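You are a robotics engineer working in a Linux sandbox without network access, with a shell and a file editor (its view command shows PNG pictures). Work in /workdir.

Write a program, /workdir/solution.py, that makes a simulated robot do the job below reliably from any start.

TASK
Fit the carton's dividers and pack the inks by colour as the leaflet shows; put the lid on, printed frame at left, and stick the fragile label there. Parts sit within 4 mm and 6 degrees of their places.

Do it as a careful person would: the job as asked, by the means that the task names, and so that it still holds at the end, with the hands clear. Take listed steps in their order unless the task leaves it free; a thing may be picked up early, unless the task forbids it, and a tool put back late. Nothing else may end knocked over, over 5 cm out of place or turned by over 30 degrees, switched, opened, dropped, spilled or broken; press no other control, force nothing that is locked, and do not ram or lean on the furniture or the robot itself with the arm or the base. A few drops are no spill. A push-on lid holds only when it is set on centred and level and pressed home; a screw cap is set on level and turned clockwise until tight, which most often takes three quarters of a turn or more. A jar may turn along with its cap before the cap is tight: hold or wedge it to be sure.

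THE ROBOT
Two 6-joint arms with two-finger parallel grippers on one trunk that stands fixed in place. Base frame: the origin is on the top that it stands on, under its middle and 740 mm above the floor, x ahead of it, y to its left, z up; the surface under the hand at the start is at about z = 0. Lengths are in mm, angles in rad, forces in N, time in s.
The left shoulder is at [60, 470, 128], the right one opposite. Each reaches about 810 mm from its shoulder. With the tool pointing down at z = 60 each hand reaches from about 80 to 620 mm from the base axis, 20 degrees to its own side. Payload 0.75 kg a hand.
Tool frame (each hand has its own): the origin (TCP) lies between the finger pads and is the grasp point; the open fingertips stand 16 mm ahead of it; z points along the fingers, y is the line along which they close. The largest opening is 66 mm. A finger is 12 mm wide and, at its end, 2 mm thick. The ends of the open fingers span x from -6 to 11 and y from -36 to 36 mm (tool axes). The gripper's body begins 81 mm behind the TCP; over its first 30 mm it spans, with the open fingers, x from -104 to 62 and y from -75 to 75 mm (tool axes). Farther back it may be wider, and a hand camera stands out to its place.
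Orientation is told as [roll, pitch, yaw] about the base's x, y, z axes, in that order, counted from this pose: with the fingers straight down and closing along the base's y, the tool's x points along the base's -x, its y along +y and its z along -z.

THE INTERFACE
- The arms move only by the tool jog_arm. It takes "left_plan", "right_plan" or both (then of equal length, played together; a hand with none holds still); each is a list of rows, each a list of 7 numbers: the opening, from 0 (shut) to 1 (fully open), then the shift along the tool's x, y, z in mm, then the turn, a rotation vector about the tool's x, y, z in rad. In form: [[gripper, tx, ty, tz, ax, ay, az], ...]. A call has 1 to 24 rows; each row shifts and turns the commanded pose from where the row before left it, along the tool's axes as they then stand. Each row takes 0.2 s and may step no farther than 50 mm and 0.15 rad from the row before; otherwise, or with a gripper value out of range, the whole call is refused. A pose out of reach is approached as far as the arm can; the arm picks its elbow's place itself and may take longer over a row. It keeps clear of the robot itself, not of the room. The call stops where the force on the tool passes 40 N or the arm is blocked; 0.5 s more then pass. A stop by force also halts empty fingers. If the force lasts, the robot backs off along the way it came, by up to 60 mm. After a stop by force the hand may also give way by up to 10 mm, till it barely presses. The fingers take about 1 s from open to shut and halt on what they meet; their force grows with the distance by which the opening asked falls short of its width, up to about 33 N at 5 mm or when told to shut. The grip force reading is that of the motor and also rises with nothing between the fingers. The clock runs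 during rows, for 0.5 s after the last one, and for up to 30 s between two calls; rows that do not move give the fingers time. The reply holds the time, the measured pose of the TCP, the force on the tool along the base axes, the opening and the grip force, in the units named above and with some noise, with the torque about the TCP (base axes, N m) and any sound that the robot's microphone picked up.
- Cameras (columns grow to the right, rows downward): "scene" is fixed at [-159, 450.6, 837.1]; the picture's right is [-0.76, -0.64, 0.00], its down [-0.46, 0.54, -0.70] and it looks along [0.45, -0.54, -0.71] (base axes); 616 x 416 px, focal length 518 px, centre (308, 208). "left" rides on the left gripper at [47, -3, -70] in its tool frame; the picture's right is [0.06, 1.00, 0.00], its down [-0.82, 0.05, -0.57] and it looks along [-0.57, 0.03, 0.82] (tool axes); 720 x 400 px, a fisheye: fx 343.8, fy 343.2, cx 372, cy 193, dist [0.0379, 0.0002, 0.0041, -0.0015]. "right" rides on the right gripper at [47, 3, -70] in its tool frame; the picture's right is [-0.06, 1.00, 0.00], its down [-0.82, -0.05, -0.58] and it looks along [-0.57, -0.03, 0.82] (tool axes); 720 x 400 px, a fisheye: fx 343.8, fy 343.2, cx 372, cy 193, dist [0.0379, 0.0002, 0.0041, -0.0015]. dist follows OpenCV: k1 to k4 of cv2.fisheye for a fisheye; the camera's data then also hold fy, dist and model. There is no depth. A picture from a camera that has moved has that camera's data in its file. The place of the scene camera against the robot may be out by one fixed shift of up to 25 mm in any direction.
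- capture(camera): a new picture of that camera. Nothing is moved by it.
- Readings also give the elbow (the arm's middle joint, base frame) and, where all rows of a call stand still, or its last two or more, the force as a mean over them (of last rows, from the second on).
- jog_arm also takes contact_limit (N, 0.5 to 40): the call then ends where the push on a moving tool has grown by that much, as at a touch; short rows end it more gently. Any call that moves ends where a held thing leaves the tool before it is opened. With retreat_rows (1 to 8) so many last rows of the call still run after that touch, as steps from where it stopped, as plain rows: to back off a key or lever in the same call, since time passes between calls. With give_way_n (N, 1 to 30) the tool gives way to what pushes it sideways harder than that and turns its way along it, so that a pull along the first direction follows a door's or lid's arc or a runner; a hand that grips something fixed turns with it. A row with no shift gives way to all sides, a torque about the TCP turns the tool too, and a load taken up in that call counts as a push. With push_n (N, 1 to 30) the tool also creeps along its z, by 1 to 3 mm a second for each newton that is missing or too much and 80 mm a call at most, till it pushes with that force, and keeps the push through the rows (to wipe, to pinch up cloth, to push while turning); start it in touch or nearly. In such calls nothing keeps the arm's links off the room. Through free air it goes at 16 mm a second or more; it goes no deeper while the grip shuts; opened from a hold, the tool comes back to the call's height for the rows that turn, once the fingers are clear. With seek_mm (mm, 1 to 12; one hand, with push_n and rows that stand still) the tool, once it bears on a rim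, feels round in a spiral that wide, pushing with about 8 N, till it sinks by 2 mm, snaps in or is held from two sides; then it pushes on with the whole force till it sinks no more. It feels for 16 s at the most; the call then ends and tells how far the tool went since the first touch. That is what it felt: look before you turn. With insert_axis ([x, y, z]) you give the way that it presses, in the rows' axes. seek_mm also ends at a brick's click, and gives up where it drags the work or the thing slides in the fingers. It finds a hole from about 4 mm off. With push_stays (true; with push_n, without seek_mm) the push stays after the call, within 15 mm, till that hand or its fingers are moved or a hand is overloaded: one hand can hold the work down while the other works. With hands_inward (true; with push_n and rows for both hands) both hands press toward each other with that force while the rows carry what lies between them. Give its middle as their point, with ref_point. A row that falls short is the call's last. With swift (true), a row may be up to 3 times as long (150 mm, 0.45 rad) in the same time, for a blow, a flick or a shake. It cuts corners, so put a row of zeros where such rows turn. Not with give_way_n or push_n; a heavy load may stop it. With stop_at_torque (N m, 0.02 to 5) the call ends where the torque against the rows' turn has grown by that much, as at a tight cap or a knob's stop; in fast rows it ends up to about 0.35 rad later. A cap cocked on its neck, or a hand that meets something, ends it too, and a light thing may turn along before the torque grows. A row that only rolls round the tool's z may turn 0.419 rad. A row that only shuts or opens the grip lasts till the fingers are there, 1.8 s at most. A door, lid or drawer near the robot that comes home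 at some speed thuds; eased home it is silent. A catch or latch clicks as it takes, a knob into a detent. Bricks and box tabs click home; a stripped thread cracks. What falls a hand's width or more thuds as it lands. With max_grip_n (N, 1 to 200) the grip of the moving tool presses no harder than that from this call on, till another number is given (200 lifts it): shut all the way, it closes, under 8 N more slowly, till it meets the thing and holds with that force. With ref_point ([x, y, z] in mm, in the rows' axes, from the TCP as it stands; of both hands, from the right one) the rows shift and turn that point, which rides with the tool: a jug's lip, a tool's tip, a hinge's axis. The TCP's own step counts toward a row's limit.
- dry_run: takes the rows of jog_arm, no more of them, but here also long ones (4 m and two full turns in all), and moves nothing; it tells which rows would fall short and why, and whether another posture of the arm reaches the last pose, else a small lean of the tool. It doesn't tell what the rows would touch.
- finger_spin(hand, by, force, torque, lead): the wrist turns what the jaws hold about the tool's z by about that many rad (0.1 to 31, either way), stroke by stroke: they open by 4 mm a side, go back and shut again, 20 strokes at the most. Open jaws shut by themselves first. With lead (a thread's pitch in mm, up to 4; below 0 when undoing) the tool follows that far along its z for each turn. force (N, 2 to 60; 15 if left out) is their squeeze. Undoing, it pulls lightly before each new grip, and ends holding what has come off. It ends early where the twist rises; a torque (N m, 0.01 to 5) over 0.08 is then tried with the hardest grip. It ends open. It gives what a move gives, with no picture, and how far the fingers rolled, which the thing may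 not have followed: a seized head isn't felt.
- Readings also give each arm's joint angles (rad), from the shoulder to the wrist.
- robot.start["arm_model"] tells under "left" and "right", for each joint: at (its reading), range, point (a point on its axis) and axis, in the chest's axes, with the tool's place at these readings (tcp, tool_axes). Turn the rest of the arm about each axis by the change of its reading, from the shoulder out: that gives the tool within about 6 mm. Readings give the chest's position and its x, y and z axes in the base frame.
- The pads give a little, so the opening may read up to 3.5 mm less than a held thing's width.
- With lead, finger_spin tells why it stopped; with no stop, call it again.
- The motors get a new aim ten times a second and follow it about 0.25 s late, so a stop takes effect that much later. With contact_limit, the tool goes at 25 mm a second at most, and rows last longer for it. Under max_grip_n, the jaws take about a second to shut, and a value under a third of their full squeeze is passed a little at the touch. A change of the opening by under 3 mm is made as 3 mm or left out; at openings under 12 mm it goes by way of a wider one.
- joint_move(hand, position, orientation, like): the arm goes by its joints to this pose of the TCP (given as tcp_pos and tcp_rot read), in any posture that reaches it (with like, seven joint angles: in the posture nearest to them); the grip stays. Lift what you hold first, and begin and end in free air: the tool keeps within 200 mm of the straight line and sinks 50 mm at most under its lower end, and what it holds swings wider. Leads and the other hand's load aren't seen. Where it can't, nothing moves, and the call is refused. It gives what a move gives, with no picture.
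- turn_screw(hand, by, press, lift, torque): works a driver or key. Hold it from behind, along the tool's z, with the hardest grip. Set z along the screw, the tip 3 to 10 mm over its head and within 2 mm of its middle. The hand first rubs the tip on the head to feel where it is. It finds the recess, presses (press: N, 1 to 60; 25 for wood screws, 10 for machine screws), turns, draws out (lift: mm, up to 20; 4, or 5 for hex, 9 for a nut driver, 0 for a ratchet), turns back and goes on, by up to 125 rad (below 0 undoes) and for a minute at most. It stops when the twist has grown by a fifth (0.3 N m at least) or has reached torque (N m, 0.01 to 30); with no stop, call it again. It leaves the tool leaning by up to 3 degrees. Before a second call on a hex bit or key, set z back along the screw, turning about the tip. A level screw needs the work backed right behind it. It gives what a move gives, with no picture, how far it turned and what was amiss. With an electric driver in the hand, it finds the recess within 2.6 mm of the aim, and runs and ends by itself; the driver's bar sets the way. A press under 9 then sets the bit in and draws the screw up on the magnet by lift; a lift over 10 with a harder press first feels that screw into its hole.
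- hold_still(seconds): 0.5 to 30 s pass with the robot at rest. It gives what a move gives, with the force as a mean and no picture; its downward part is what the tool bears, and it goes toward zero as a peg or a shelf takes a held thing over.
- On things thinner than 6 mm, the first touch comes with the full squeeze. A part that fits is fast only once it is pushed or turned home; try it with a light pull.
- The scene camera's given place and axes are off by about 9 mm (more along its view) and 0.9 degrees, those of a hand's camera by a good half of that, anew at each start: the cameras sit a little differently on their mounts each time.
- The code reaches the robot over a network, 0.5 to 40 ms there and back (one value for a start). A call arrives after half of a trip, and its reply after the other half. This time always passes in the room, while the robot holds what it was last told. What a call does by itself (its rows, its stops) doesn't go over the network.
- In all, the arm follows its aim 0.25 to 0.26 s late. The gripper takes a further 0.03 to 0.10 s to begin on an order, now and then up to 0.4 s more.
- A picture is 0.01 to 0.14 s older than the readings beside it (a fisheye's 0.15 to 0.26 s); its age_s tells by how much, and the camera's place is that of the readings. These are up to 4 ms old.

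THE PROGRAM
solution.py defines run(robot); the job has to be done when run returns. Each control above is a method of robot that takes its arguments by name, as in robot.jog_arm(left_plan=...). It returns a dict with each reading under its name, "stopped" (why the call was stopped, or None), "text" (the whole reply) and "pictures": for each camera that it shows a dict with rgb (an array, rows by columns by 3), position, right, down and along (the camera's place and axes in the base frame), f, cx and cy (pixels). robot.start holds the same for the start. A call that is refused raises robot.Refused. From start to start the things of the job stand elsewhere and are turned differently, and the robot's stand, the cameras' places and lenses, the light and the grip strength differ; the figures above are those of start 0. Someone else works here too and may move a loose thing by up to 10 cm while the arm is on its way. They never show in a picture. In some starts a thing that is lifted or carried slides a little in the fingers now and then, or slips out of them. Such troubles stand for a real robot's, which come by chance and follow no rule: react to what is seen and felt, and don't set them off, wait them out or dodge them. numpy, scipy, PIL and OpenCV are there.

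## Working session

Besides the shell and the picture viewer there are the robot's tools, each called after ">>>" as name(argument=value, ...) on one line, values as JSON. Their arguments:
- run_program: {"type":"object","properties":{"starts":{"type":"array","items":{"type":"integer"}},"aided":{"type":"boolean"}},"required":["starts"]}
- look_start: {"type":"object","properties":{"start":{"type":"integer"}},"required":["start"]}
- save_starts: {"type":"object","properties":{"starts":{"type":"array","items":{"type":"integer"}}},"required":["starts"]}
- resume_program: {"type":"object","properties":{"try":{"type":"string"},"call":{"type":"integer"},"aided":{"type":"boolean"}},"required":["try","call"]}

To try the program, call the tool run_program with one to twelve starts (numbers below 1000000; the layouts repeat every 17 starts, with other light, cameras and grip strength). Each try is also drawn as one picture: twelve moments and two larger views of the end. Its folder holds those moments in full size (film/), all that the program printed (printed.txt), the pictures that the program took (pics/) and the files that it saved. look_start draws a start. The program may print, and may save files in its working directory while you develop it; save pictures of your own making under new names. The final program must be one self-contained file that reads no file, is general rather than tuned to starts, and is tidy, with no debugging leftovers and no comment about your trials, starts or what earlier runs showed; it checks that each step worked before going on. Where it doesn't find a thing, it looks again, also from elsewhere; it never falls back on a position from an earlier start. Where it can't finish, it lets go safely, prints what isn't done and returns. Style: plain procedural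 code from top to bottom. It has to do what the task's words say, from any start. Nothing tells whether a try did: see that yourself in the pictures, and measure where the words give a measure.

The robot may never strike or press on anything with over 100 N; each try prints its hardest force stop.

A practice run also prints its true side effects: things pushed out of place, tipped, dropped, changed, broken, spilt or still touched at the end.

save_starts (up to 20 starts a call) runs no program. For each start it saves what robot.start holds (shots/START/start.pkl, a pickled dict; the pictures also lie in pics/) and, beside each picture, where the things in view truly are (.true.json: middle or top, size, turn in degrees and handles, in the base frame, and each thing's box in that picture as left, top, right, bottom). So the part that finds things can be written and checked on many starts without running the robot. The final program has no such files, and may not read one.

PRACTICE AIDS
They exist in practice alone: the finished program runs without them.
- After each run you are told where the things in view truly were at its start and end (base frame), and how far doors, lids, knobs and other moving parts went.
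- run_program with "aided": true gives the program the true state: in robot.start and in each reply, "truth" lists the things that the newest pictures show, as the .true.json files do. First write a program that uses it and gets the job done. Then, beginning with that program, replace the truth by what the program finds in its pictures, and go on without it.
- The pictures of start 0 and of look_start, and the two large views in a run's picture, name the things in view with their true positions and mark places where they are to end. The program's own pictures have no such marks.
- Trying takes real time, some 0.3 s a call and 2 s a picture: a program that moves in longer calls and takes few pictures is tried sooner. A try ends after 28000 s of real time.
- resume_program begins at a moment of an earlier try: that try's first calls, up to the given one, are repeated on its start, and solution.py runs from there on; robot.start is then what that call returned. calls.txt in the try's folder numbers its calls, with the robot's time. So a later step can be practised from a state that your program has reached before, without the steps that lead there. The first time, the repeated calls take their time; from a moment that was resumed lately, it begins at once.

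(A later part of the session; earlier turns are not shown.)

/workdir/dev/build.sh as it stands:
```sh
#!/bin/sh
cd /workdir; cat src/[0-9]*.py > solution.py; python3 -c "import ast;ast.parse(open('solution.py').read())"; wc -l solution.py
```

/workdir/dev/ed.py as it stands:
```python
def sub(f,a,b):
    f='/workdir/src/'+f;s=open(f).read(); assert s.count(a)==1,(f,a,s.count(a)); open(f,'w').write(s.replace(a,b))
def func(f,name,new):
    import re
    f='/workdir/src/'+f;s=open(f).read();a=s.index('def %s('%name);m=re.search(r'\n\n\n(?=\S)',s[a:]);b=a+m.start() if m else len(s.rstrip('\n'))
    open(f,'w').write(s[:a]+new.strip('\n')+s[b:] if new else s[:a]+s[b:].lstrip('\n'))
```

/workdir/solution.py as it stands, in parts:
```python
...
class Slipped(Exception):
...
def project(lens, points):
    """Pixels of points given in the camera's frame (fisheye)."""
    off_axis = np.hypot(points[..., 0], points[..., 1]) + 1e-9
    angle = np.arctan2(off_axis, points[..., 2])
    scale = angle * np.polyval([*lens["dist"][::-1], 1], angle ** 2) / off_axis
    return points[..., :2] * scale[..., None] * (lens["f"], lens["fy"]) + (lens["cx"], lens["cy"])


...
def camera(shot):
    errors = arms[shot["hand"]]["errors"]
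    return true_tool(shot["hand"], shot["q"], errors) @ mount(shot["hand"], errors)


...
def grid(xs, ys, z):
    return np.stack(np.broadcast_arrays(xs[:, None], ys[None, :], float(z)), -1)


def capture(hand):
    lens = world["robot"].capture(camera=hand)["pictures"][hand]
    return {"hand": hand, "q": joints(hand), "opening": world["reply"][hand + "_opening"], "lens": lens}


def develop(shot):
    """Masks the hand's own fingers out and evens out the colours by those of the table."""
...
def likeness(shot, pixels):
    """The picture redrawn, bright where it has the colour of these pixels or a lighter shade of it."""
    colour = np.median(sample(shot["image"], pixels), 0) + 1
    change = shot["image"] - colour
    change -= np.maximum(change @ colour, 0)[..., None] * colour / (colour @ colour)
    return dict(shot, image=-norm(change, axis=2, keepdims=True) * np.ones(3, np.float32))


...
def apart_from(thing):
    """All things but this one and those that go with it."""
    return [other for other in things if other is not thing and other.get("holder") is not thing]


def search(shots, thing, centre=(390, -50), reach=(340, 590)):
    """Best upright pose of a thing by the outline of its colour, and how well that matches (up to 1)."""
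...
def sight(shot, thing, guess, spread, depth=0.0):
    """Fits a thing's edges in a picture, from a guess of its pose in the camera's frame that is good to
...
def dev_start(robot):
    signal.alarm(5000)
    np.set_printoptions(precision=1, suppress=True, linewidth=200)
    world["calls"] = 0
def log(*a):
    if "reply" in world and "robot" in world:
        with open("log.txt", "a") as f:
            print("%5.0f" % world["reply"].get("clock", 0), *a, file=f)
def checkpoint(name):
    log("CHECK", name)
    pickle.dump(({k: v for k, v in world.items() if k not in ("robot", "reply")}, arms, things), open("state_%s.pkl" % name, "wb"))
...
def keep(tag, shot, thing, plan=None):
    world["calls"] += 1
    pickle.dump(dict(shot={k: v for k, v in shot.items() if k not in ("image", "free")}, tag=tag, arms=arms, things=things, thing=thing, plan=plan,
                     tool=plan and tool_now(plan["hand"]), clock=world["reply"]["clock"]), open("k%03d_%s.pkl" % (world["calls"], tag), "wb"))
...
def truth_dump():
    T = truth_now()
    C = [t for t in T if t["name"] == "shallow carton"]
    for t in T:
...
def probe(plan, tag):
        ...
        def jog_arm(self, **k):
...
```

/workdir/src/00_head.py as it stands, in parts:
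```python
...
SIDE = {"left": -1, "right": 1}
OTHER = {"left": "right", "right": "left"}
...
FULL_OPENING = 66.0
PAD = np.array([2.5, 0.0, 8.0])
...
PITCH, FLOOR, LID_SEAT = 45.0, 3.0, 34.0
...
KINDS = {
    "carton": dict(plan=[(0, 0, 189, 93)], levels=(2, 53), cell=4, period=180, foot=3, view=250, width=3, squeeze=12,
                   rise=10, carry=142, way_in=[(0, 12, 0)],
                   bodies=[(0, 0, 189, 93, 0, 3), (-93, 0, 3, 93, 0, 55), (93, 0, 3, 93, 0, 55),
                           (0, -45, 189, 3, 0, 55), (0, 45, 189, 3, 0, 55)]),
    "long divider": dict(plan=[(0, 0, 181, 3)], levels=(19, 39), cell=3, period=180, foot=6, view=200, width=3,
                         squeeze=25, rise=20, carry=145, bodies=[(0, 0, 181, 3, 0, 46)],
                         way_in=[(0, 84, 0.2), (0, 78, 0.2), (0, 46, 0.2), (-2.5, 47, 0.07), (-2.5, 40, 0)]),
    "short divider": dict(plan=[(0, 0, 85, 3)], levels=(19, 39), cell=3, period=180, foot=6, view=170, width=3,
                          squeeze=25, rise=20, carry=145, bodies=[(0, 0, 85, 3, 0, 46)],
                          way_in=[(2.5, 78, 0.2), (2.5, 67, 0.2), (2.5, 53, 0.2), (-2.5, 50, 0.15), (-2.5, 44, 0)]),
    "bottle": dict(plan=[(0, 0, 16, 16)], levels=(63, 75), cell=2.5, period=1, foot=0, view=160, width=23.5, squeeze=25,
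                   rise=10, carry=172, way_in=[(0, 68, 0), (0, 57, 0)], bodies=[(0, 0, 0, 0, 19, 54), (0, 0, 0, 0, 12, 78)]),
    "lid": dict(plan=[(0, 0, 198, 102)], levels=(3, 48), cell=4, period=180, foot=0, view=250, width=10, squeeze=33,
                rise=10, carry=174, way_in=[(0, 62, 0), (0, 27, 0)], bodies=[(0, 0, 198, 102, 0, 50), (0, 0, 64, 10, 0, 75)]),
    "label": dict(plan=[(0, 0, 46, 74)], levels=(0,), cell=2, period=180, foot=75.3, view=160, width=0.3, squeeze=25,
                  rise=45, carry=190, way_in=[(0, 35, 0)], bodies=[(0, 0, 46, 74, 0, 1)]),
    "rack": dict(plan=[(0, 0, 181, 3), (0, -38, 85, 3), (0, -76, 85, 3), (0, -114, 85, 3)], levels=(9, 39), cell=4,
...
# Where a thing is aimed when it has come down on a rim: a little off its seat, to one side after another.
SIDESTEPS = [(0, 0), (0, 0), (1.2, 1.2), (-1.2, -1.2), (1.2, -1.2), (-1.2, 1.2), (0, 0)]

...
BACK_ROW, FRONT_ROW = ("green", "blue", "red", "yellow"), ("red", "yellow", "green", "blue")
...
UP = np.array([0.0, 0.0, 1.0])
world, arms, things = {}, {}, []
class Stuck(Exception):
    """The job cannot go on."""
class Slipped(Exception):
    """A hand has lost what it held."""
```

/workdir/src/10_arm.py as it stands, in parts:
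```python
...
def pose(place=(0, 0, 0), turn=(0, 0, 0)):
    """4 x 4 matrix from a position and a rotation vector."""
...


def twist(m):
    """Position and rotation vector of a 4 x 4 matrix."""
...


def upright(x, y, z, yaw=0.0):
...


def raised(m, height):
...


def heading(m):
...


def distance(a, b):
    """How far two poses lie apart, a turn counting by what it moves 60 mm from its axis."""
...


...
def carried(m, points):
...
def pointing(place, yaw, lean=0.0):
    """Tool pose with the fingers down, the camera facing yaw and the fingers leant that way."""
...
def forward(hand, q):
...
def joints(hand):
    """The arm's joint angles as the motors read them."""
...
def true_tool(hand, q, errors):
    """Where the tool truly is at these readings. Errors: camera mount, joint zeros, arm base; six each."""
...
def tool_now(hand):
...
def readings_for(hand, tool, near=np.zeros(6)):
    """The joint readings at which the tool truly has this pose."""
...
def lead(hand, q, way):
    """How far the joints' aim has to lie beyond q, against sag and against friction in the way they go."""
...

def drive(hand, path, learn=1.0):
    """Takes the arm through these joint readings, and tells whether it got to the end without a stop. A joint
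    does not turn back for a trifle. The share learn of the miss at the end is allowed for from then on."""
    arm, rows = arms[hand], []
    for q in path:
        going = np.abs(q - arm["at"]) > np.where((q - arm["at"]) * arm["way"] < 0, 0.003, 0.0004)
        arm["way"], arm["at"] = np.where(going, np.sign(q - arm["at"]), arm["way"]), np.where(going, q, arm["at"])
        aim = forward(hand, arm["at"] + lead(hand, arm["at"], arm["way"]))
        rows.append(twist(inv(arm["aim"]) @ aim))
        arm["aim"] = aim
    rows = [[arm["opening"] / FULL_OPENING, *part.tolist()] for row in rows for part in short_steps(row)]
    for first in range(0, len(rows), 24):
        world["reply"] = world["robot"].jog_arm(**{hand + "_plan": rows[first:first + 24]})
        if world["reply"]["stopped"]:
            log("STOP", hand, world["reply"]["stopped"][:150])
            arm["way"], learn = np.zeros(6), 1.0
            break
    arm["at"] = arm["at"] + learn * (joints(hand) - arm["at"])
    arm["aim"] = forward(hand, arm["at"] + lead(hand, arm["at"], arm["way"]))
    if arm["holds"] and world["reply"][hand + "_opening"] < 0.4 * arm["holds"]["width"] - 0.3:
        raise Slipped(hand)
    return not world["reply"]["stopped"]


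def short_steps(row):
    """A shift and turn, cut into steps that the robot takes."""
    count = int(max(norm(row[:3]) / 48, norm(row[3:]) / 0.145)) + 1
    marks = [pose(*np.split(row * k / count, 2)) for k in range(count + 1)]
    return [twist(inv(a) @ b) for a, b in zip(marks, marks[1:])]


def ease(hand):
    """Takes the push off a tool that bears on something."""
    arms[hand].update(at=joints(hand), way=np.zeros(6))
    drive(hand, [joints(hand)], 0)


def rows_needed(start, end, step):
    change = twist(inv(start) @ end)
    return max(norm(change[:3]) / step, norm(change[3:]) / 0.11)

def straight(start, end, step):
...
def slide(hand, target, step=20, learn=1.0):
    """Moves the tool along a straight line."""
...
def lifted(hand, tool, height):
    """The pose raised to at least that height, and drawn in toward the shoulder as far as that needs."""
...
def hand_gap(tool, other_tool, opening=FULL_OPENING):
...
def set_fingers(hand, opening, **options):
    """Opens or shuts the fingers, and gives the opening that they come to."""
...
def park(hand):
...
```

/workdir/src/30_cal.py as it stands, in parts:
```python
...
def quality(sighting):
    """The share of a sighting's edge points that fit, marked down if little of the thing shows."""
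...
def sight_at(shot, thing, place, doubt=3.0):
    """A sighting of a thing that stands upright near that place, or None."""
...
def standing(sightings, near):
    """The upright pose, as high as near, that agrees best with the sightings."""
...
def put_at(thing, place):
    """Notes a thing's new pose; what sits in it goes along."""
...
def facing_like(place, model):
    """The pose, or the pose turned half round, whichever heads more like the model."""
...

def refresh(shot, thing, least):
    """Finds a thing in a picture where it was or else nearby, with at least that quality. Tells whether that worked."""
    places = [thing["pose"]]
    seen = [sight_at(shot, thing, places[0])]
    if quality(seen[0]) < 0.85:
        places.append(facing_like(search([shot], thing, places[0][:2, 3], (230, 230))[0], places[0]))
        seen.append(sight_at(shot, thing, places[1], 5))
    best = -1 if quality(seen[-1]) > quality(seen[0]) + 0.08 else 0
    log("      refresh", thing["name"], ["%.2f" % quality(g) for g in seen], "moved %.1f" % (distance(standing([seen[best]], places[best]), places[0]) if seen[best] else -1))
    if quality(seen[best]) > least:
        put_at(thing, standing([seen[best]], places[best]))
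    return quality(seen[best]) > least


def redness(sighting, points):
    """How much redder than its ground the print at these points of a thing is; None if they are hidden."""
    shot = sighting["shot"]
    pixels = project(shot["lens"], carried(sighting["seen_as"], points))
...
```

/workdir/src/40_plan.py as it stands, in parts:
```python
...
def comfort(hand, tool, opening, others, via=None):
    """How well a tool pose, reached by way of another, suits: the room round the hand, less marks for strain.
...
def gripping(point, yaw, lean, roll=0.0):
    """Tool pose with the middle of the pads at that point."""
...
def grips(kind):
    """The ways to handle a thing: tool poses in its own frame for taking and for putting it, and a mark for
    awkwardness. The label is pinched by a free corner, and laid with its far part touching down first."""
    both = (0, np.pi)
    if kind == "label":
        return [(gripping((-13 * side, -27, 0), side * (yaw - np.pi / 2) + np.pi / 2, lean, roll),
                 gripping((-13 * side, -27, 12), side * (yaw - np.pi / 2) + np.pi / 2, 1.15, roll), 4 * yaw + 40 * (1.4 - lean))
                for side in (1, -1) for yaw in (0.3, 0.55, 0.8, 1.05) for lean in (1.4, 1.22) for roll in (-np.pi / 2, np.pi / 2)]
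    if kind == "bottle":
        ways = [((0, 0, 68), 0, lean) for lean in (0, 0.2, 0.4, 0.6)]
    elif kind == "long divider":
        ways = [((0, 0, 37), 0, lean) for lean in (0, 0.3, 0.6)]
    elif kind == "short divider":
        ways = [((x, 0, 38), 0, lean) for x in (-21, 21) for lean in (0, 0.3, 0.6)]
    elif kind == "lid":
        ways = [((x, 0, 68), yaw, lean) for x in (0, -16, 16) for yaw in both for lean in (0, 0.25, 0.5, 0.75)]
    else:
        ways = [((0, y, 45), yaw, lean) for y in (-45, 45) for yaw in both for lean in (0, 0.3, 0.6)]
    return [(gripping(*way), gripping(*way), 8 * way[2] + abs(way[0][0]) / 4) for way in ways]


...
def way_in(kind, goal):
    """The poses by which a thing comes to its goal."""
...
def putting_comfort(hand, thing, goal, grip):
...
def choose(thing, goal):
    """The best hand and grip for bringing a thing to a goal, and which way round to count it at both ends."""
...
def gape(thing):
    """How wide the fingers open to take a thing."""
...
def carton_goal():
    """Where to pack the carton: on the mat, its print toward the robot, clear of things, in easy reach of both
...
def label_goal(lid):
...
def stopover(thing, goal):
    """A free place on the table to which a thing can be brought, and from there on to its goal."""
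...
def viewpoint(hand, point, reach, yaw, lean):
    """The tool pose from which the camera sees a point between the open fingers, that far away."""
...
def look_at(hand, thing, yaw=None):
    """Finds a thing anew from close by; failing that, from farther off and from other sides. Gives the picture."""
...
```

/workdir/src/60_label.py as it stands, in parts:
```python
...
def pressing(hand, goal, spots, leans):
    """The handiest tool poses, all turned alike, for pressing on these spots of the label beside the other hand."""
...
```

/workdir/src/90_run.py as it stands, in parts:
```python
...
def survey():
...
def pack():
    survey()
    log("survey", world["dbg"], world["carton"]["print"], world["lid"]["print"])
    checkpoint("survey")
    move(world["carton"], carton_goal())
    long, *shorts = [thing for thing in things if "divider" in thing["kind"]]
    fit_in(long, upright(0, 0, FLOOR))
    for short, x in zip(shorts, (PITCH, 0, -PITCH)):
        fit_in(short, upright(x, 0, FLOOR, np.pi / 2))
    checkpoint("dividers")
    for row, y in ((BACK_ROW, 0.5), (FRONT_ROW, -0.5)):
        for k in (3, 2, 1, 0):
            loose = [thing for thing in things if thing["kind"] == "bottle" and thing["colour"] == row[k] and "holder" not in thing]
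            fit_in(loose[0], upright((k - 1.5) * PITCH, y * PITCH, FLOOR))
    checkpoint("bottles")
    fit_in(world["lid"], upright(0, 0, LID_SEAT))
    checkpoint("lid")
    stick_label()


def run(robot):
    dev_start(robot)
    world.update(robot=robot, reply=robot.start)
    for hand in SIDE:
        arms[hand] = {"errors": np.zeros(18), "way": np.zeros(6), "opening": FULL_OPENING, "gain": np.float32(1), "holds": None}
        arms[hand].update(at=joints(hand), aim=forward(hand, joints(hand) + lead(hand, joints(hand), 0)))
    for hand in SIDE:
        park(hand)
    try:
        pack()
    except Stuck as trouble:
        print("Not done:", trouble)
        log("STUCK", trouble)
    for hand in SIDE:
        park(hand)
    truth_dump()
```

View /workdir/view/a.png

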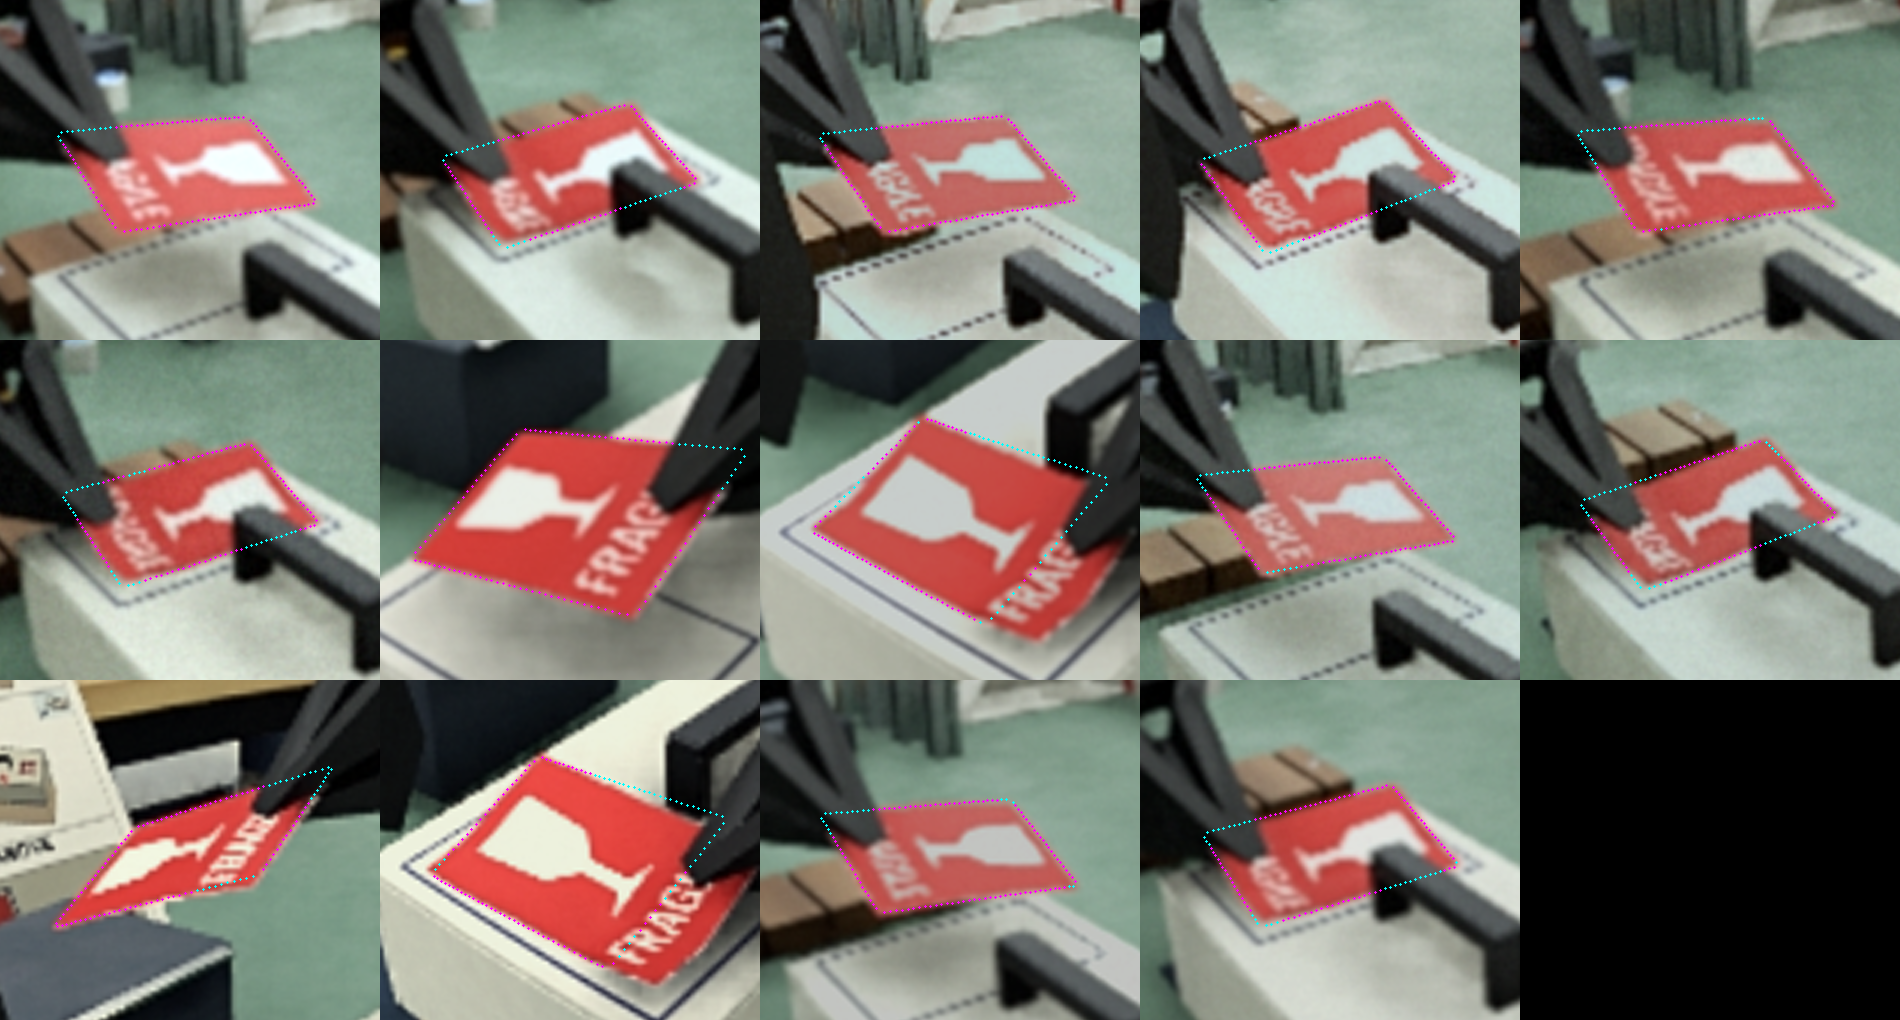

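```bash
cd /workdir && cat > dev/e1.py <<'E'
exec(open('/workdir/dev/ed.py').read())
H='00_head.py'
sub(H,'rise=10, carry=142, way_in=[(0, 12, 0)]','rise=10, carry=142, way_in=[(0, 30, 0), (0, 8, 0)]')
sub(H,'way_in=[(0, 84, 0.2), (0, 78, 0.2), (0, 46, 0.2), (-2.5, 47, 0.07), (-2.5, 40, 0)]','way_in=[(0, 100, 0.2), (0, 72, 0.2), (0, 56, 0.2), (-3, 53, 0.12), (-6, 49, 0.05), (-8, 42, 0.02)]')
sub(H,'way_in=[(2.5, 78, 0.2), (2.5, 67, 0.2), (2.5, 53, 0.2), (-2.5, 50, 0.15), (-2.5, 44, 0)]','way_in=[(0, 90, 0), (0, 56, 0)]')
sub(H,'way_in=[(0, 68, 0), (0, 57, 0)]','way_in=[(0, 92, 0), (0, 57, 0)]')
sub(H,'way_in=[(0, 62, 0), (0, 27, 0)]','way_in=[(0, 61, 0), (0, 26, 0)]')
sub(H,'way_in=[(0, 35, 0)]','way_in=[(0, 35, 0), (0, 0, 0)]')
sub(H,'SIDESTEPS = [(0, 0), (0, 0), (1.2, 1.2), (-1.2, -1.2), (1.2, -1.2), (-1.2, 1.2), (0, 0)]','SIDESTEPS = [(0, 0), (0, 0), (0, 0), (0, 1.8), (0, -1.8), (1.8, 0), (-1.8, 0)]')
A='10_arm.py'
func(A,'drive','''
def drive(hand, path, learn=1.0):
    """Takes the arm through these joint readings, and tells whether it got to the end without a stop. A joint
    does not turn back for a trifle. The share learn of the miss at the end is allowed for from then on."""
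    arm, rows, stopped = arms[hand], [], None
    for q in path:
        going = np.abs(q - arm["at"]) > np.where((q - arm["at"]) * arm["way"] < 0, 0.003, 0.0004)
        arm["way"], arm["at"] = np.where(going, np.sign(q - arm["at"]), arm["way"]), np.where(going, q, arm["at"])
        aim = forward(hand, arm["at"] + lead(hand, arm["at"], arm["way"]))
        rows += [[arm["opening"] / FULL_OPENING, *step.tolist()] for step in short_steps(twist(inv(arm["aim"]) @ aim))]
        arm["aim"] = aim
    while rows and not stopped:
        world["reply"] = world["robot"].jog_arm(**{hand + "_plan": rows[:24]})
        rows, stopped = rows[24:], world["reply"]["stopped"]
    if stopped:
        log("STOP", hand, stopped[:150])
        arm["way"], learn = np.zeros(6), 1.0
    take_bearings(hand, learn)
    if arm["holds"] and ("left the tool" in str(stopped) or world["reply"][hand + "_opening"] < 0.4 * arm["holds"]["width"] - 0.3):
        raise Slipped(hand)
    return not stopped


def take_bearings(hand, share=1.0):
    """Draws the reckoned place of the joints, and of their aim, toward what the motors read."""
    arm = arms[hand]
    arm["at"] = arm["at"] + share * (joints(hand) - arm["at"])
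    arm["aim"] = forward(hand, arm["at"] + lead(hand, arm["at"], arm["way"]))


def swing(hand, q):
    """Goes to these readings in a move by joints, which alone takes the wrist through its straight posture."""
    tool, side = forward(hand, q) @ pointing((0, 0, 0), 0), SIDE[hand]
    arms[hand]["way"] = np.sign(q - joints(hand))
    world["reply"] = world["robot"].joint_move(
        hand=hand, position=tool[:3, 3].tolist(), orientation=Rotation.from_matrix(tool[:3, :3]).as_euler("xyz").tolist(),
        like=np.insert(q * [side, 1, 1, side, 1, side], 2, 0).tolist())
    log("NOTE swing", hand, q, world["reply"]["stopped"])
    take_bearings(hand)
''')
func(A,'follow','''
def postures(hand, tools, q):
    """The readings q, and those for the tool poses that follow on, each in the posture of the one before."""
    path = [q]
    for tool in tools:
        path.append(readings_for(hand, tool, path[-1]))
    return path


def follow(hand, tools, learn=1.0):
    """Takes the tool through these poses and lets it come to rest."""
    path = postures(hand, tools, joints(hand))
    return drive(hand, path[1:] + path[-1:], learn)
''')
func(A,'settle','''
def approach(hand, start, end, learn=0.7):
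    """Goes on from one pose to another by short steps, which in free air bring the tool ever closer to that line.
    Tells whether it got there without coming down on something."""
    stops = [start] + straight(start, end, 12)
    for a, b in zip(stops, stops[1:]):
        if not follow(hand, straight(a, b, 5), learn) or tool_now(hand)[2, 3] - b[2, 3] > 6:
            return False
    return True
''')
func(A,'travel','''
def route(hand, target, height):
    """Joint readings that lead up, across at that height with all joints turning evenly, and down to a pose."""
    up, down = (postures(hand, straight(tool, lifted(hand, tool, height), 25), q)
                for tool, q in ((tool_now(hand), joints(hand)), (target, readings_for(hand, target))))
    marks = [forward(hand, q) for q in np.linspace(up[-1], down[-1], 11)]
    count = int(10 * max(rows_needed(a, b, 32) for a, b in zip(marks, marks[1:]))) + 2
    across = [readings_for(hand, lifted(hand, true_tool(hand, q, arms[hand]["errors"]), height), q)
              for q in np.linspace(up[-1], down[-1], count)]
    return up[1:] + across[1:-1] + down[::-1]


def travel(hand, target, height=140, make_way=True):
    """Takes the tool to a pose by way of that height. The other hand makes way."""
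    for _ in range(2):
        path, other_tool = route(hand, target, height), tool_now(OTHER[hand])
        if make_way and min(hand_gap(true_tool(hand, q, arms[hand]["errors"]), other_tool) for q in path) < 30:
            park(OTHER[hand])
        stretched = [k for k, q in enumerate(path[:-1]) if abs(q[4]) < 0.15]
        if stretched:
            drive(hand, path[:stretched[0]])
            path = path[stretched[-1] + 1:]
            swing(hand, path[0])
        drive(hand, path + path[-1:])
        if distance(tool_now(hand), target) < 25:
            return
        log("NOTE short of target", hand, twist(inv(target) @ tool_now(hand)), joints(hand), path[-1])
    raise Stuck("the " + hand + " arm did not get to its place")
''')
C='30_cal.py'
func(C,'refresh','''
def refresh(shot, thing, least):
    """Finds a thing in a picture: where it was, with at least that quality, or else clearly nearby.
    Tells whether that worked."""
    place, sighting = thing["pose"], sight_at(shot, thing, thing["pose"])
    first = quality(sighting)  # DEV
    if quality(sighting) < 0.85:
        other_place = facing_like(search([shot], thing, place[:2, 3], (230, 230))[0], place)
        other = sight_at(shot, thing, other_place, 5)
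        if quality(other) > quality(sighting) + 0.08:
            place, sighting = other_place, other
    log("      refresh", thing["name"], "%.2f %.2f" % (first, quality(sighting)), "moved %.1f" % (distance(standing([sighting], place), thing["pose"]) if sighting else -1))
    if quality(sighting) < (least if distance(place, thing["pose"]) < 15 else 0.8):
        return False
    put_at(thing, standing([sighting], place))
    return True
''')
P='40_plan.py'
sub(P,'gripping((-13 * side, -27, 12), side','gripping((-10.5 * side, -27, 12), side')
sub(P,'[((0, 0, 37), 0, lean) for lean in (0, 0.3, 0.6)]','[((0, 0, 37), 0, lean) for lean in (0.3, 0.6)]')
func(P,'watch','''
def watch(hand, point, reach, attempt=0):
    """Takes a picture, from the side, of what the other hand does at that point; each attempt from another angle."""
    yaws = np.roll((1.0, 1.2, 1.4, 1.7, 2.0, 0.6), 3 * (attempt % 2))
    posts = [viewpoint(hand, point, reach, SIDE[hand] * yaw, lean) for yaw in yaws for lean in (0.5, 0.35)]
    marks = [comfort(hand, post, FULL_OPENING, things) + min(0, hand_gap(post, tool_now(OTHER[hand])) - 40) - k
             for k, post in enumerate(posts)]
    arms[hand]["opening"] = FULL_OPENING
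    if max(marks) > -50 and distance(tool_now(hand), posts[np.argmax(marks)]) > 15:
        travel(hand, posts[np.argmax(marks)], make_way=False)
    return develop(capture(hand))
''')
E
python3 dev/e1.py
cat > src/50_do.py <<'E'


# ---------------------------------------------------------------- taking and putting

def is_still_there(hand, thing):
    """Checks, just before a grip, that the thing has not been moved since it was looked at."""
    shot = watch(OTHER[hand], thing["pose"][:3, 3], 220) if thing["kind"] == "label" else develop(capture(hand))
    keep("hover", shot, thing)
    sighting = sight_at(shot, thing, thing["pose"], 2)
    log("      hover", thing["name"], sighting and ("%.2f %.2f" % (sighting["fit"], sighting["share"]), twist(inv(thing["pose"]) @ standing([sighting], thing["pose"]))[[0, 1, 5]] * (1, 1, 57)))
    return bool(sighting) and sighting["fit"] > 0.55 and distance(standing([sighting], thing["pose"]), thing["pose"]) < 6


def take(thing, goal):
    """Grips a thing so that it can be brought to a goal, and lifts it. Gives the plan, with the thing's pose
    in the tool frame."""
    kind = KINDS[thing["kind"]]
    for _ in range(7):
        plan = choose(thing, goal)
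        if "hand" not in plan:
            move(thing, stopover(thing, goal))
            continue
        hand, before = plan["hand"], thing["pose"]
        target = before @ plan["turn from"] @ plan["grip"]
        look_at(hand, thing, SIDE[hand] * 1.2 if thing["kind"] == "label" else heading(target) + np.pi)
        if distance(thing["pose"], before) > 10:
            log("MOVED", thing["name"], before[:2, 3], thing["pose"][:2, 3])
            continue
        target = thing["pose"] @ plan["turn from"] @ plan["grip"]
        ready = target @ pose((0, 0, -33))
        arms[hand]["opening"] = gape(thing)
        travel(hand, ready, kind["carry"] if thing["kind"] == "label" else 130)
        if is_still_there(hand, thing) and approach(hand, ready, target) and distance(tool_now(hand), target) < 5:
            miss = twist(inv(target) @ tool_now(hand))
            width = set_fingers(hand, 0, max_grip_n=kind["squeeze"])
            log("take", thing["name"], hand, "mark %.0f lean %.1f" % (plan["mark"], np.arccos(-plan["grip"][2, 2])), width, miss[:3])
            if 0.4 * kind["width"] - 0.3 < width < kind["width"] + 2.5:
                plan.update(held=inv(plan["putting grip"] @ pose((miss[0], 0, miss[2]), (0, miss[4], 0))), width=width)
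                plan["from"], arms[hand]["holds"] = thing["pose"] @ plan["turn from"], plan
                thing.pop("holder", None)
                slide(hand, raised(tool_now(hand), kind["rise"]), 8)
                return plan
        log("RETAKE", thing["name"], twist(inv(target) @ tool_now(hand)))
        set_fingers(hand, gape(thing))
        slide(hand, ready)
    raise Stuck("could not grip the " + thing["name"])


def bring(plan, goal):
    """Carries the held thing to where its way into a goal begins."""
    kind = plan["thing"]["kind"]
    travel(plan["hand"], way_in(kind, goal)[0] @ inv(plan["held"]), KINDS[kind]["carry"])


def lower(plan, goal):
    """Lowers the held thing into its goal, till it is pressed down there or rests on something else.
    Gives the height at which it stays."""
    hand = plan["hand"]
    tools = [place @ inv(plan["held"]) for place in way_in(plan["thing"]["kind"], goal) + [raised(goal, -7)]]
    for start, end in zip(tools, tools[1:]):
        if not approach(hand, start, end, 0.7 if start is tools[0] else 0):
            break
        if start is tools[0]: log("      e0", (tool_now(hand) - end)[:3, 3])  # DEV
    height = (tool_now(hand) @ plan["held"] - goal)[2, 3]
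    log("   lower", "end", (tool_now(hand) @ plan["held"] - goal)[:2, 3], "height %.1f" % height)
    ease(hand)
    return height


def let_go(hand):
    kind, arms[hand]["holds"] = arms[hand]["holds"]["thing"]["kind"], None
    set_fingers(hand, KINDS[kind]["width"] + 10)
    slide(hand, raised(tool_now(hand), 28))


def put_down(plan, place):
    bring(plan, place)
    lower(plan, place)
    let_go(plan["hand"])
    put_at(plan["thing"], place)


def recover(hand):
    """Finds what has slipped out of a hand."""
    plan, arms[hand]["holds"] = arms[hand]["holds"], None
    thing, lost_at = plan["thing"], tool_now(hand) @ plan["held"]
    log("SLIPPED", thing["name"], lost_at[:3, 3], plan["from"][:3, 3])
    truth_dump()
    if norm(lost_at[:2, 3] - plan["from"][:2, 3]) > 15 and thing["kind"] != "label":
        put_at(thing, upright(*lost_at[:2, 3], 0, heading(lost_at)))
    set_fingers(hand, gape(thing))
    look_at(hand, thing)


def move(thing, goal):
    """Stands a thing elsewhere on the table."""
    for _ in range(3):
        try:
            plan = take(thing, goal)
            put_down(plan, goal @ plan["turn to"])
        except Slipped as slip:
            recover(*slip.args)
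            continue
        look_at(plan["hand"], thing)
        probe(plan, "done")
        if distance(thing["pose"], goal @ plan["turn to"]) < 25:
            return
    raise Stuck("could not move the " + thing["name"])


# ---------------------------------------------------------------- fitting things in

def measure_held(plan, shot, eye):
    """Finds how a divider or the lid sits in the fingers. Eye is the tool's pose in the camera's frame."""
    thing, guess = plan["thing"], eye @ plan["held"]
    if "divider" in thing["kind"]:
        face = grid(np.linspace(-30, 30, 12), np.linspace(12, 30, 4), 0)[..., [0, 2, 1]].reshape(-1, 3)
        shot = likeness(shot, project(shot["lens"], carried(guess, face)))
        thing = {**thing, "gripped at": inv(plan["held"])[0, 3]}
    sighting = sight(shot, thing, guess, (3, 1, 5, 0.01, 0.08, 0.01))
    log("      in hand %.2f" % quality(sighting), sighting and twist(inv(guess) @ sighting["seen_as"]) * (1, 1, 1, 57, 57, 57))
    if quality(sighting) > 0.5:
        plan["held"] = inv(eye) @ sighting["seen_as"]


def measure_label(plan, shot, eye):
    """Finds how the label sits in the fingers. On its way it stands out flat, in the plane of the pads."""
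    grip, corner = plan["grip"], carried(plan["grip"], PAD)
    level = gripping(corner, np.arctan2(grip[1, 2], grip[0, 2]), np.pi / 2, np.sign(grip[2, 1]) * np.pi / 2)
    sighting = sight(shot, plan["thing"], eye @ inv(level), (5, 5, 3, 0.05, 0.05, 0.08))
    if quality(sighting) < 0.4:
        raise Slipped(plan["hand"])
    off = level @ inv(eye) @ sighting["seen_as"]
    shift = (plan["putting grip"] @ inv(level))[:3, :3] @ (carried(off, corner) - corner)
    log("      in hand %.2f" % quality(sighting), shift, np.degrees(heading(off)), "azimuth", np.arctan2(grip[1, 2], grip[0, 2]))
    plan["held"] = inv(plan["putting grip"]) @ upright(*corner + shift, heading(off)) @ pose(-corner)


def observe(plan, base, attempt):
    """Lets the free hand look at the held thing over its base, and notes where the two truly are.
    Tells whether the base is still about where it was."""
    hand, kind, before = plan["hand"], plan["thing"]["kind"], base["pose"]
    shot = watch(OTHER[hand], carried(before, UP * 60), 290, attempt)
    keep("watch", shot, base, plan)
    if not refresh(shot, base, 0.45):
        look_at(OTHER[hand], base)
        return False
    seen, shifted = base["pose"], distance(base["pose"], before)
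    put_at(base, seen @ plan.setdefault("bias", inv(seen) @ before if shifted < 4 else np.eye(4)))
    if shifted < 12 and kind != "bottle":
        eye = inv(camera(shot)) @ seen @ inv(base["pose"]) @ tool_now(hand)
        probe(plan, "before")
        (measure_label if kind == "label" else measure_held)(plan, shot, eye)
    return shifted < 12


def hover(plan, base, seat):
    """Holds the thing over its seat, wherever the base has got to. Tells whether the hand can go on from there."""
    def reaches():
        return putting_comfort(plan["hand"], plan["thing"], base["pose"] @ seat @ plan["turn to"], inv(plan["held"])) > -110

    for attempt in range(4):
        if not reaches():
            break
        bring(plan, base["pose"] @ seat @ plan["turn to"])
        if observe(plan, base, attempt):
            return reaches()
        log("MOVED", base["name"], base["pose"][:2, 3])
    return False


def insert(plan, seat):
    """Lowers the held thing into its seat in the carton, trying again where it comes down on a rim.
    A bottle may have swung in the fingers then, so it is soon given up to be gripped anew."""
    carton, is_bottle = world["carton"], plan["thing"]["kind"] == "bottle"
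    for sidestep in SIDESTEPS[:2] if is_bottle else SIDESTEPS:
        if not hover(plan, carton, seat):
            break
        probe(plan, "over")
        if lower(plan, carton["pose"] @ seat @ plan["turn to"] @ upright(*sidestep, 0)) < (15 if is_bottle else 9):
            return True
        log("BLOCKED", plan["thing"]["name"])
        probe(plan, "blocked")
        slide(plan["hand"], raised(tool_now(plan["hand"]), 25), 8)
    return False


def is_seated(hand, thing, base):
    """Whether the thing is seen within 4 mm and 6 degrees of its seat; in doubt the hand looks from other sides."""
    top, yaw = UP * KINDS[thing["kind"]]["bodies"][-1][5], heading(tool_now(hand)) + np.pi
    for turn in (0, 1.2, -1.2):
        shot = look_at(hand, base, yaw + turn)
        keep("seated", shot, thing)
        expected = inv(camera(shot)) @ thing["pose"]
        sighting = sight(shot, thing, expected, (2, 2, 5, 0.03, 0.03, 0.02))
        log("      seated %.2f" % quality(sighting), sighting and twist(inv(expected) @ sighting["seen_as"]) * (1, 1, 1, 57, 57, 57))
        if quality(sighting) > 0.55:
            off = inv(expected) @ sighting["seen_as"]
            if np.abs(carried(off, top) - top).max() < 4 and norm(twist(off)[3:]) < np.radians(6):
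                return True
        log("NOTE doubt", thing["name"])
    return False


def fit_in(thing, seat):
    """Brings a thing to its seat in the carton, and checks that it sits there."""
    carton = world["carton"]
    for _ in range(5):
        hand = choose(thing, carton["pose"] @ seat).get("hand", "left")
        if carton["seen by"] != hand:
            look_at(hand, carton)
        try:
            plan = take(thing, carton["pose"] @ seat)
            if not insert(plan, seat):
                log("NOTE put back", thing["name"])
                put_down(plan, plan["from"])
                continue
        except Slipped as slip:
            recover(*slip.args)
            continue
        let_go(plan["hand"])
        thing.update(holder=carton, seat=seat @ plan["turn to"])
        put_at(carton, carton["pose"])
        seated = is_seated(plan["hand"], thing, thing if thing["kind"] == "lid" else carton)
        probe(plan, "done")
        if seated:
            return
        log("UNSEATED", thing["name"])
    raise Stuck("could not fit the " + thing["name"])
E
python3 - <<'E'
exec(open('/workdir/dev/ed.py').read())
func('60_label.py','stick_label','''
def lay_label():
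    """Takes the label from its feeder and holds it down in the lid's frame. Gives the plan."""
    label, lid = world["label"], world["lid"]
    for _ in range(3):
        try:
            plan = take(label, label_goal(lid))
            probe(plan, "lifted")
            if not hover(plan, lid, inv(lid["pose"]) @ label_goal(lid)):
                break
            approach(plan["hand"], *(place @ inv(plan["held"]) for place in way_in("label", label_goal(lid))))
            return plan
        except Slipped as slip:
            recover(*slip.args)
    raise Stuck("could not bring the label to the lid")


def stick_label():
    """One hand lays the label in the lid's frame, the other pins it while the first lets go, then presses it all over."""
    label, lid, plan = world["label"], world["lid"], lay_label()
    hand, helper, goal, tool = plan["hand"], OTHER[plan["hand"]], label_goal(lid), tool_now(plan["hand"])
    log("   laid", twist(inv(goal) @ tool @ plan["held"]) * (1, 1, 1, 57, 57, 57))
    pin, = pressing(helper, goal, [(-0.6 * carried(plan["grip"], PAD)[0], 10)], (0.35, 0.55))
    arms[helper]["opening"] = 0
    travel(helper, raised(pin, 33), 150, make_way=False)
    approach(helper, raised(pin, 33), raised(pin, 10))
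    slide(helper, raised(pin, -6), 4, 0)
    log("   pin", (tool_now(helper) - pin)[:3, 3])
    arms[hand]["holds"] = None
    set_fingers(hand, 6)
    back = -tool[:3, 2] * (1, 1, 0) / norm(tool[:2, 2])
    slide(hand, pose(32 * back + UP) @ tool, 3, 0)
    slide(hand, pose(50 * back + 50 * UP) @ tool)
    slide(helper, raised(pin, 25))
    del world["feeder"]["holder"]
    label.update(pose=goal, holder=lid, seat=inv(lid["pose"]) @ goal)
    park(hand)

    spots = sorted(((x, y) for x in (-11, 3, 17) for y in range(-30, 31, 15)), key=lambda spot: np.hypot(*spot))
    for tool in pressing(helper, goal, spots, (0.1, 0.3)):
        slide(helper, raised(tool, 12))
        follow(helper, [raised(tool, z) for z in (6, 0, -6, -6, -6, 3, 12)])
    seated = is_seated(helper, label, lid)
    probe(plan, "done")
    if not seated:
        raise Stuck("the label does not sit in its frame")
''')
R='90_run.py'
func(R,'pack','''
def pack(undone):
    """Does the job step by step, and strikes each step off the list."""
    survey()
    log("survey", world["dbg"], world["carton"]["print"], world["lid"]["print"])
    checkpoint("survey")
    carton, lid = world["carton"], world["lid"]
    move(carton, carton_goal())
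    long, *shorts = [thing for thing in things if "divider" in thing["kind"]]
    fit_in(long, upright(0, 0, FLOOR))
    for short, x in zip(shorts, (PITCH, 0, -PITCH)):
        fit_in(short, upright(x, 0, FLOOR, np.pi / 2))
    undone.remove("dividers")
    checkpoint("dividers")
    for row, y in ((BACK_ROW, 0.5), (FRONT_ROW, -0.5)):
        for k in (3, 2, 1, 0):
            loose = [thing for thing in things if thing["kind"] == "bottle" and thing["colour"] == row[k] and "holder" not in thing]
            fit_in(loose[0], upright((k - 1.5) * PITCH, y * PITCH, FLOOR))
    undone.remove("inks")
    checkpoint("bottles")
    fit_in(lid, upright(0, 0, LID_SEAT))
    things[:] = [thing for thing in apart_from(carton) + [lid]]
    undone.remove("lid")
    checkpoint("lid")
    stick_label()
    undone.remove("label")


def clear_away(robot):
    """Puts back whatever a hand still holds, and takes both hands out of the way."""
    for hand in sorted(SIDE, key=lambda hand: not arms[hand]["holds"]):
        try:
            if arms[hand]["holds"]:
                put_down(arms[hand]["holds"], arms[hand]["holds"]["from"])
            park(hand)
        except (Stuck, Slipped, robot.Refused):
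            print("The", hand, "hand could not be cleared away.")
''')
func(R,'run','''
def run(robot):
    dev_start(robot)
    world.update(robot=robot, reply=robot.start)
    for hand in SIDE:
        arms[hand] = {"errors": np.zeros(18), "gain": np.float32(1), "opening": FULL_OPENING, "holds": None,
                      "at": np.zeros(6), "way": np.zeros(6)}
        take_bearings(hand)
    undone = ["dividers", "inks", "lid", "label"]
    try:
        clear_away(robot)
        pack(undone)
    except (Stuck, Slipped, robot.Refused) as trouble:
        print("Not done:", ", ".join(undone), "-", trouble)
        log("STUCK", trouble)
    clear_away(robot)
    truth_dump()
''')
sub(R,'things[:] = [thing for thing in apart_from(carton) + [lid]]','things[:] = apart_from(carton) + [lid]')
E
sh dev/build.sh; python3 -m pyflakes solution.py 2>/dev/null | head; python3 -c "import ast;ast.parse(open('solution.py').read())"; cat dev/u6.py
```

```text
1375 solution.py
exec(open('/workdir/dev/off.py').read())
for f in ('40_plan','50_do','60_label','95_dev'): exec(open(f'/workdir/src/{f}.py').read())
import json
FIX={0:(585,292,-162),1:(515,334,109),2:(586,238,-29),3:(555,230,-98),5:(543,136,158),7:(488,373,27),9:(569,391,-13),11:(472,246,100),12:(572,364,137),13:(569,191,-165),16:(470,283,11)}
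def layout(s):
    T={}
    for f in glob.glob(f'/workdir/shots/{s}/pics/*.true.json'):
        for t in json.load(open(f))['things']: T[t['name'],tuple(t['centre'])]=t
    things[:]=[dict(kind='trunk',pose=np.eye(4))];world.clear()
    for t in T.values():
        n=t['name'];P=upright(*t['centre'][:2],t['foot_top_z'][0],np.radians(t['yaw']))
        k={'shallow carton':'carton','carton lid':'lid','fragile label':'label'}.get(n,'bottle' if 'ink' in n else n)
        if k in KINDS: things.append(dict(kind=k,name=n,colour=n.split()[0],pose=P));world[k]=things[-1]
    L=world['long divider']['pose'];things.append(dict(kind='rack',pose=L));world['rack']=things[-1];world['mat']=dict(kind='mat',pose=upright(L[0,3]-72,L[1,3]-250,0,np.pi/2))
    things.append(dict(kind='feeder',holder=world['label'],seat=upright(0,46,-75)));world['feeder']=things[-1];put_at(world['label'],world['label']['pose'])
    for h in SIDE: arms[h]=dict(errors=np.zeros(18))
def d(p): return 'NONE' if 'hand' not in p else '%s%.0f/%.1f'%(p['hand'][0],p['mark'],np.arccos(-p['grip'][2,2]))
if __name__=='__main__':
  for s in map(int,sys.argv[1:]) if sys.argv[1:] else range(17):
    try: layout(s)
    except KeyError as e: print(s,'no',e);continue
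    t0=time.time();c=world['carton'];g=carton_goal();t0=time.time()-t0;o=[d(choose(c,g))];put_at(c,g)
    def go(t,seat):
        p=choose(t,g@seat);o.append(d(p))
        if 'hand' not in p:
            t1=time.time()
            try: P=stopover(t,g@seat);o.append(d(choose(t,P)));t['pose']=P;o.append('%s %.0fs %s'%(P[:2,3],time.time()-t1,d(choose(t,g@seat))))
            except Stuck: o.append('STUCK')
        t.update(holder=c,seat=seat,pose=g@seat)
    go(world['long divider'],upright(0,0,3))
    for t,x in zip([t for t in things if t['kind']=='short divider'],(45,0,-45)): go(t,upright(x,0,3,np.pi/2))
    o.append('|');n=len(o)
    for row,y in((BACK_ROW,.5),(FRONT_ROW,-.5)):
        for k in(3,2,1,0):
            L=[t for t in things if t['kind']=='bottle' and t['colour']==row[k] and 'holder' not in t]
            if L: go(L[0],upright((k-1.5)*45,y*45,3))
    o[n:]=[''.join(x[0] for x in o[n:]),min(o[n:],key=lambda x:float(x[1:].split('/')[0]) if '/' in x and x[0] in 'lr' else -99),'|']
    if 'lid' in world:
        go(world['lid'],upright(0,0,34));p=choose(world['label'],label_goal(world['lid']));o.append(d(p))
        if 'hand' in p: o.append('az %.2f'%np.arctan2(p['grip'][1,2],p['grip'][0,2]))
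    print(s,g[:2,3],'%.0fs'%t0,*o)
```

```bash
cd /workdir && python3 - <<'E'
exec(open('/workdir/dev/ed.py').read())
L='60_label.py'
sub(L,'''    del world["feeder"]["holder"]
''','')
sub(L,'''    log("   laid"''','''    del world["feeder"]["holder"]
    log("   laid"''')
E
sh dev/build.sh; timeout 550 python3 dev/u6.py 0 2 5 9 13 2>&1 | tail
```

```text
1375 solution.py
0 [265.  55.] 3s l23/0.0 l17/0.3 l16/0.0 l16/0.0 l18/0.0 | rrrlrrrr r15/0.6 | l14/0.3 r5/1.4 az 2.59
2 [265. -35.] 3s r24/0.0 l17/0.3 r-5/0.6 l14/0.0 l18/0.0 | rrrrrrrr r21/0.2 | l16/0.3 r6/1.4 az 2.59
5 [ 265. -115.] 3s r24/0.0 l17/0.3 r-5/0.6 r5/0.3 r10/0.3 | rrrrrrrr r23/0.0 | NONE l15/0.8 [ 140. -190.] 0s r23/0.0 l2/1.4 az 0.30
9 [265. -15.] 3s l24/0.0 l17/0.3 l6/0.3 l16/0.0 l18/0.0 | rrrrrrrr r19/0.2 | l19/0.3 l7/1.4 az 0.55
13 [265. -35.] 3s r23/0.0 l17/0.3 r-5/0.6 l14/0.0 l18/0.0 | rrrrrrrr r19/0.2 | NONE l15/0.8 [ 140. -190.] 0s r23/0.0 r5/1.4 az 2.59
```

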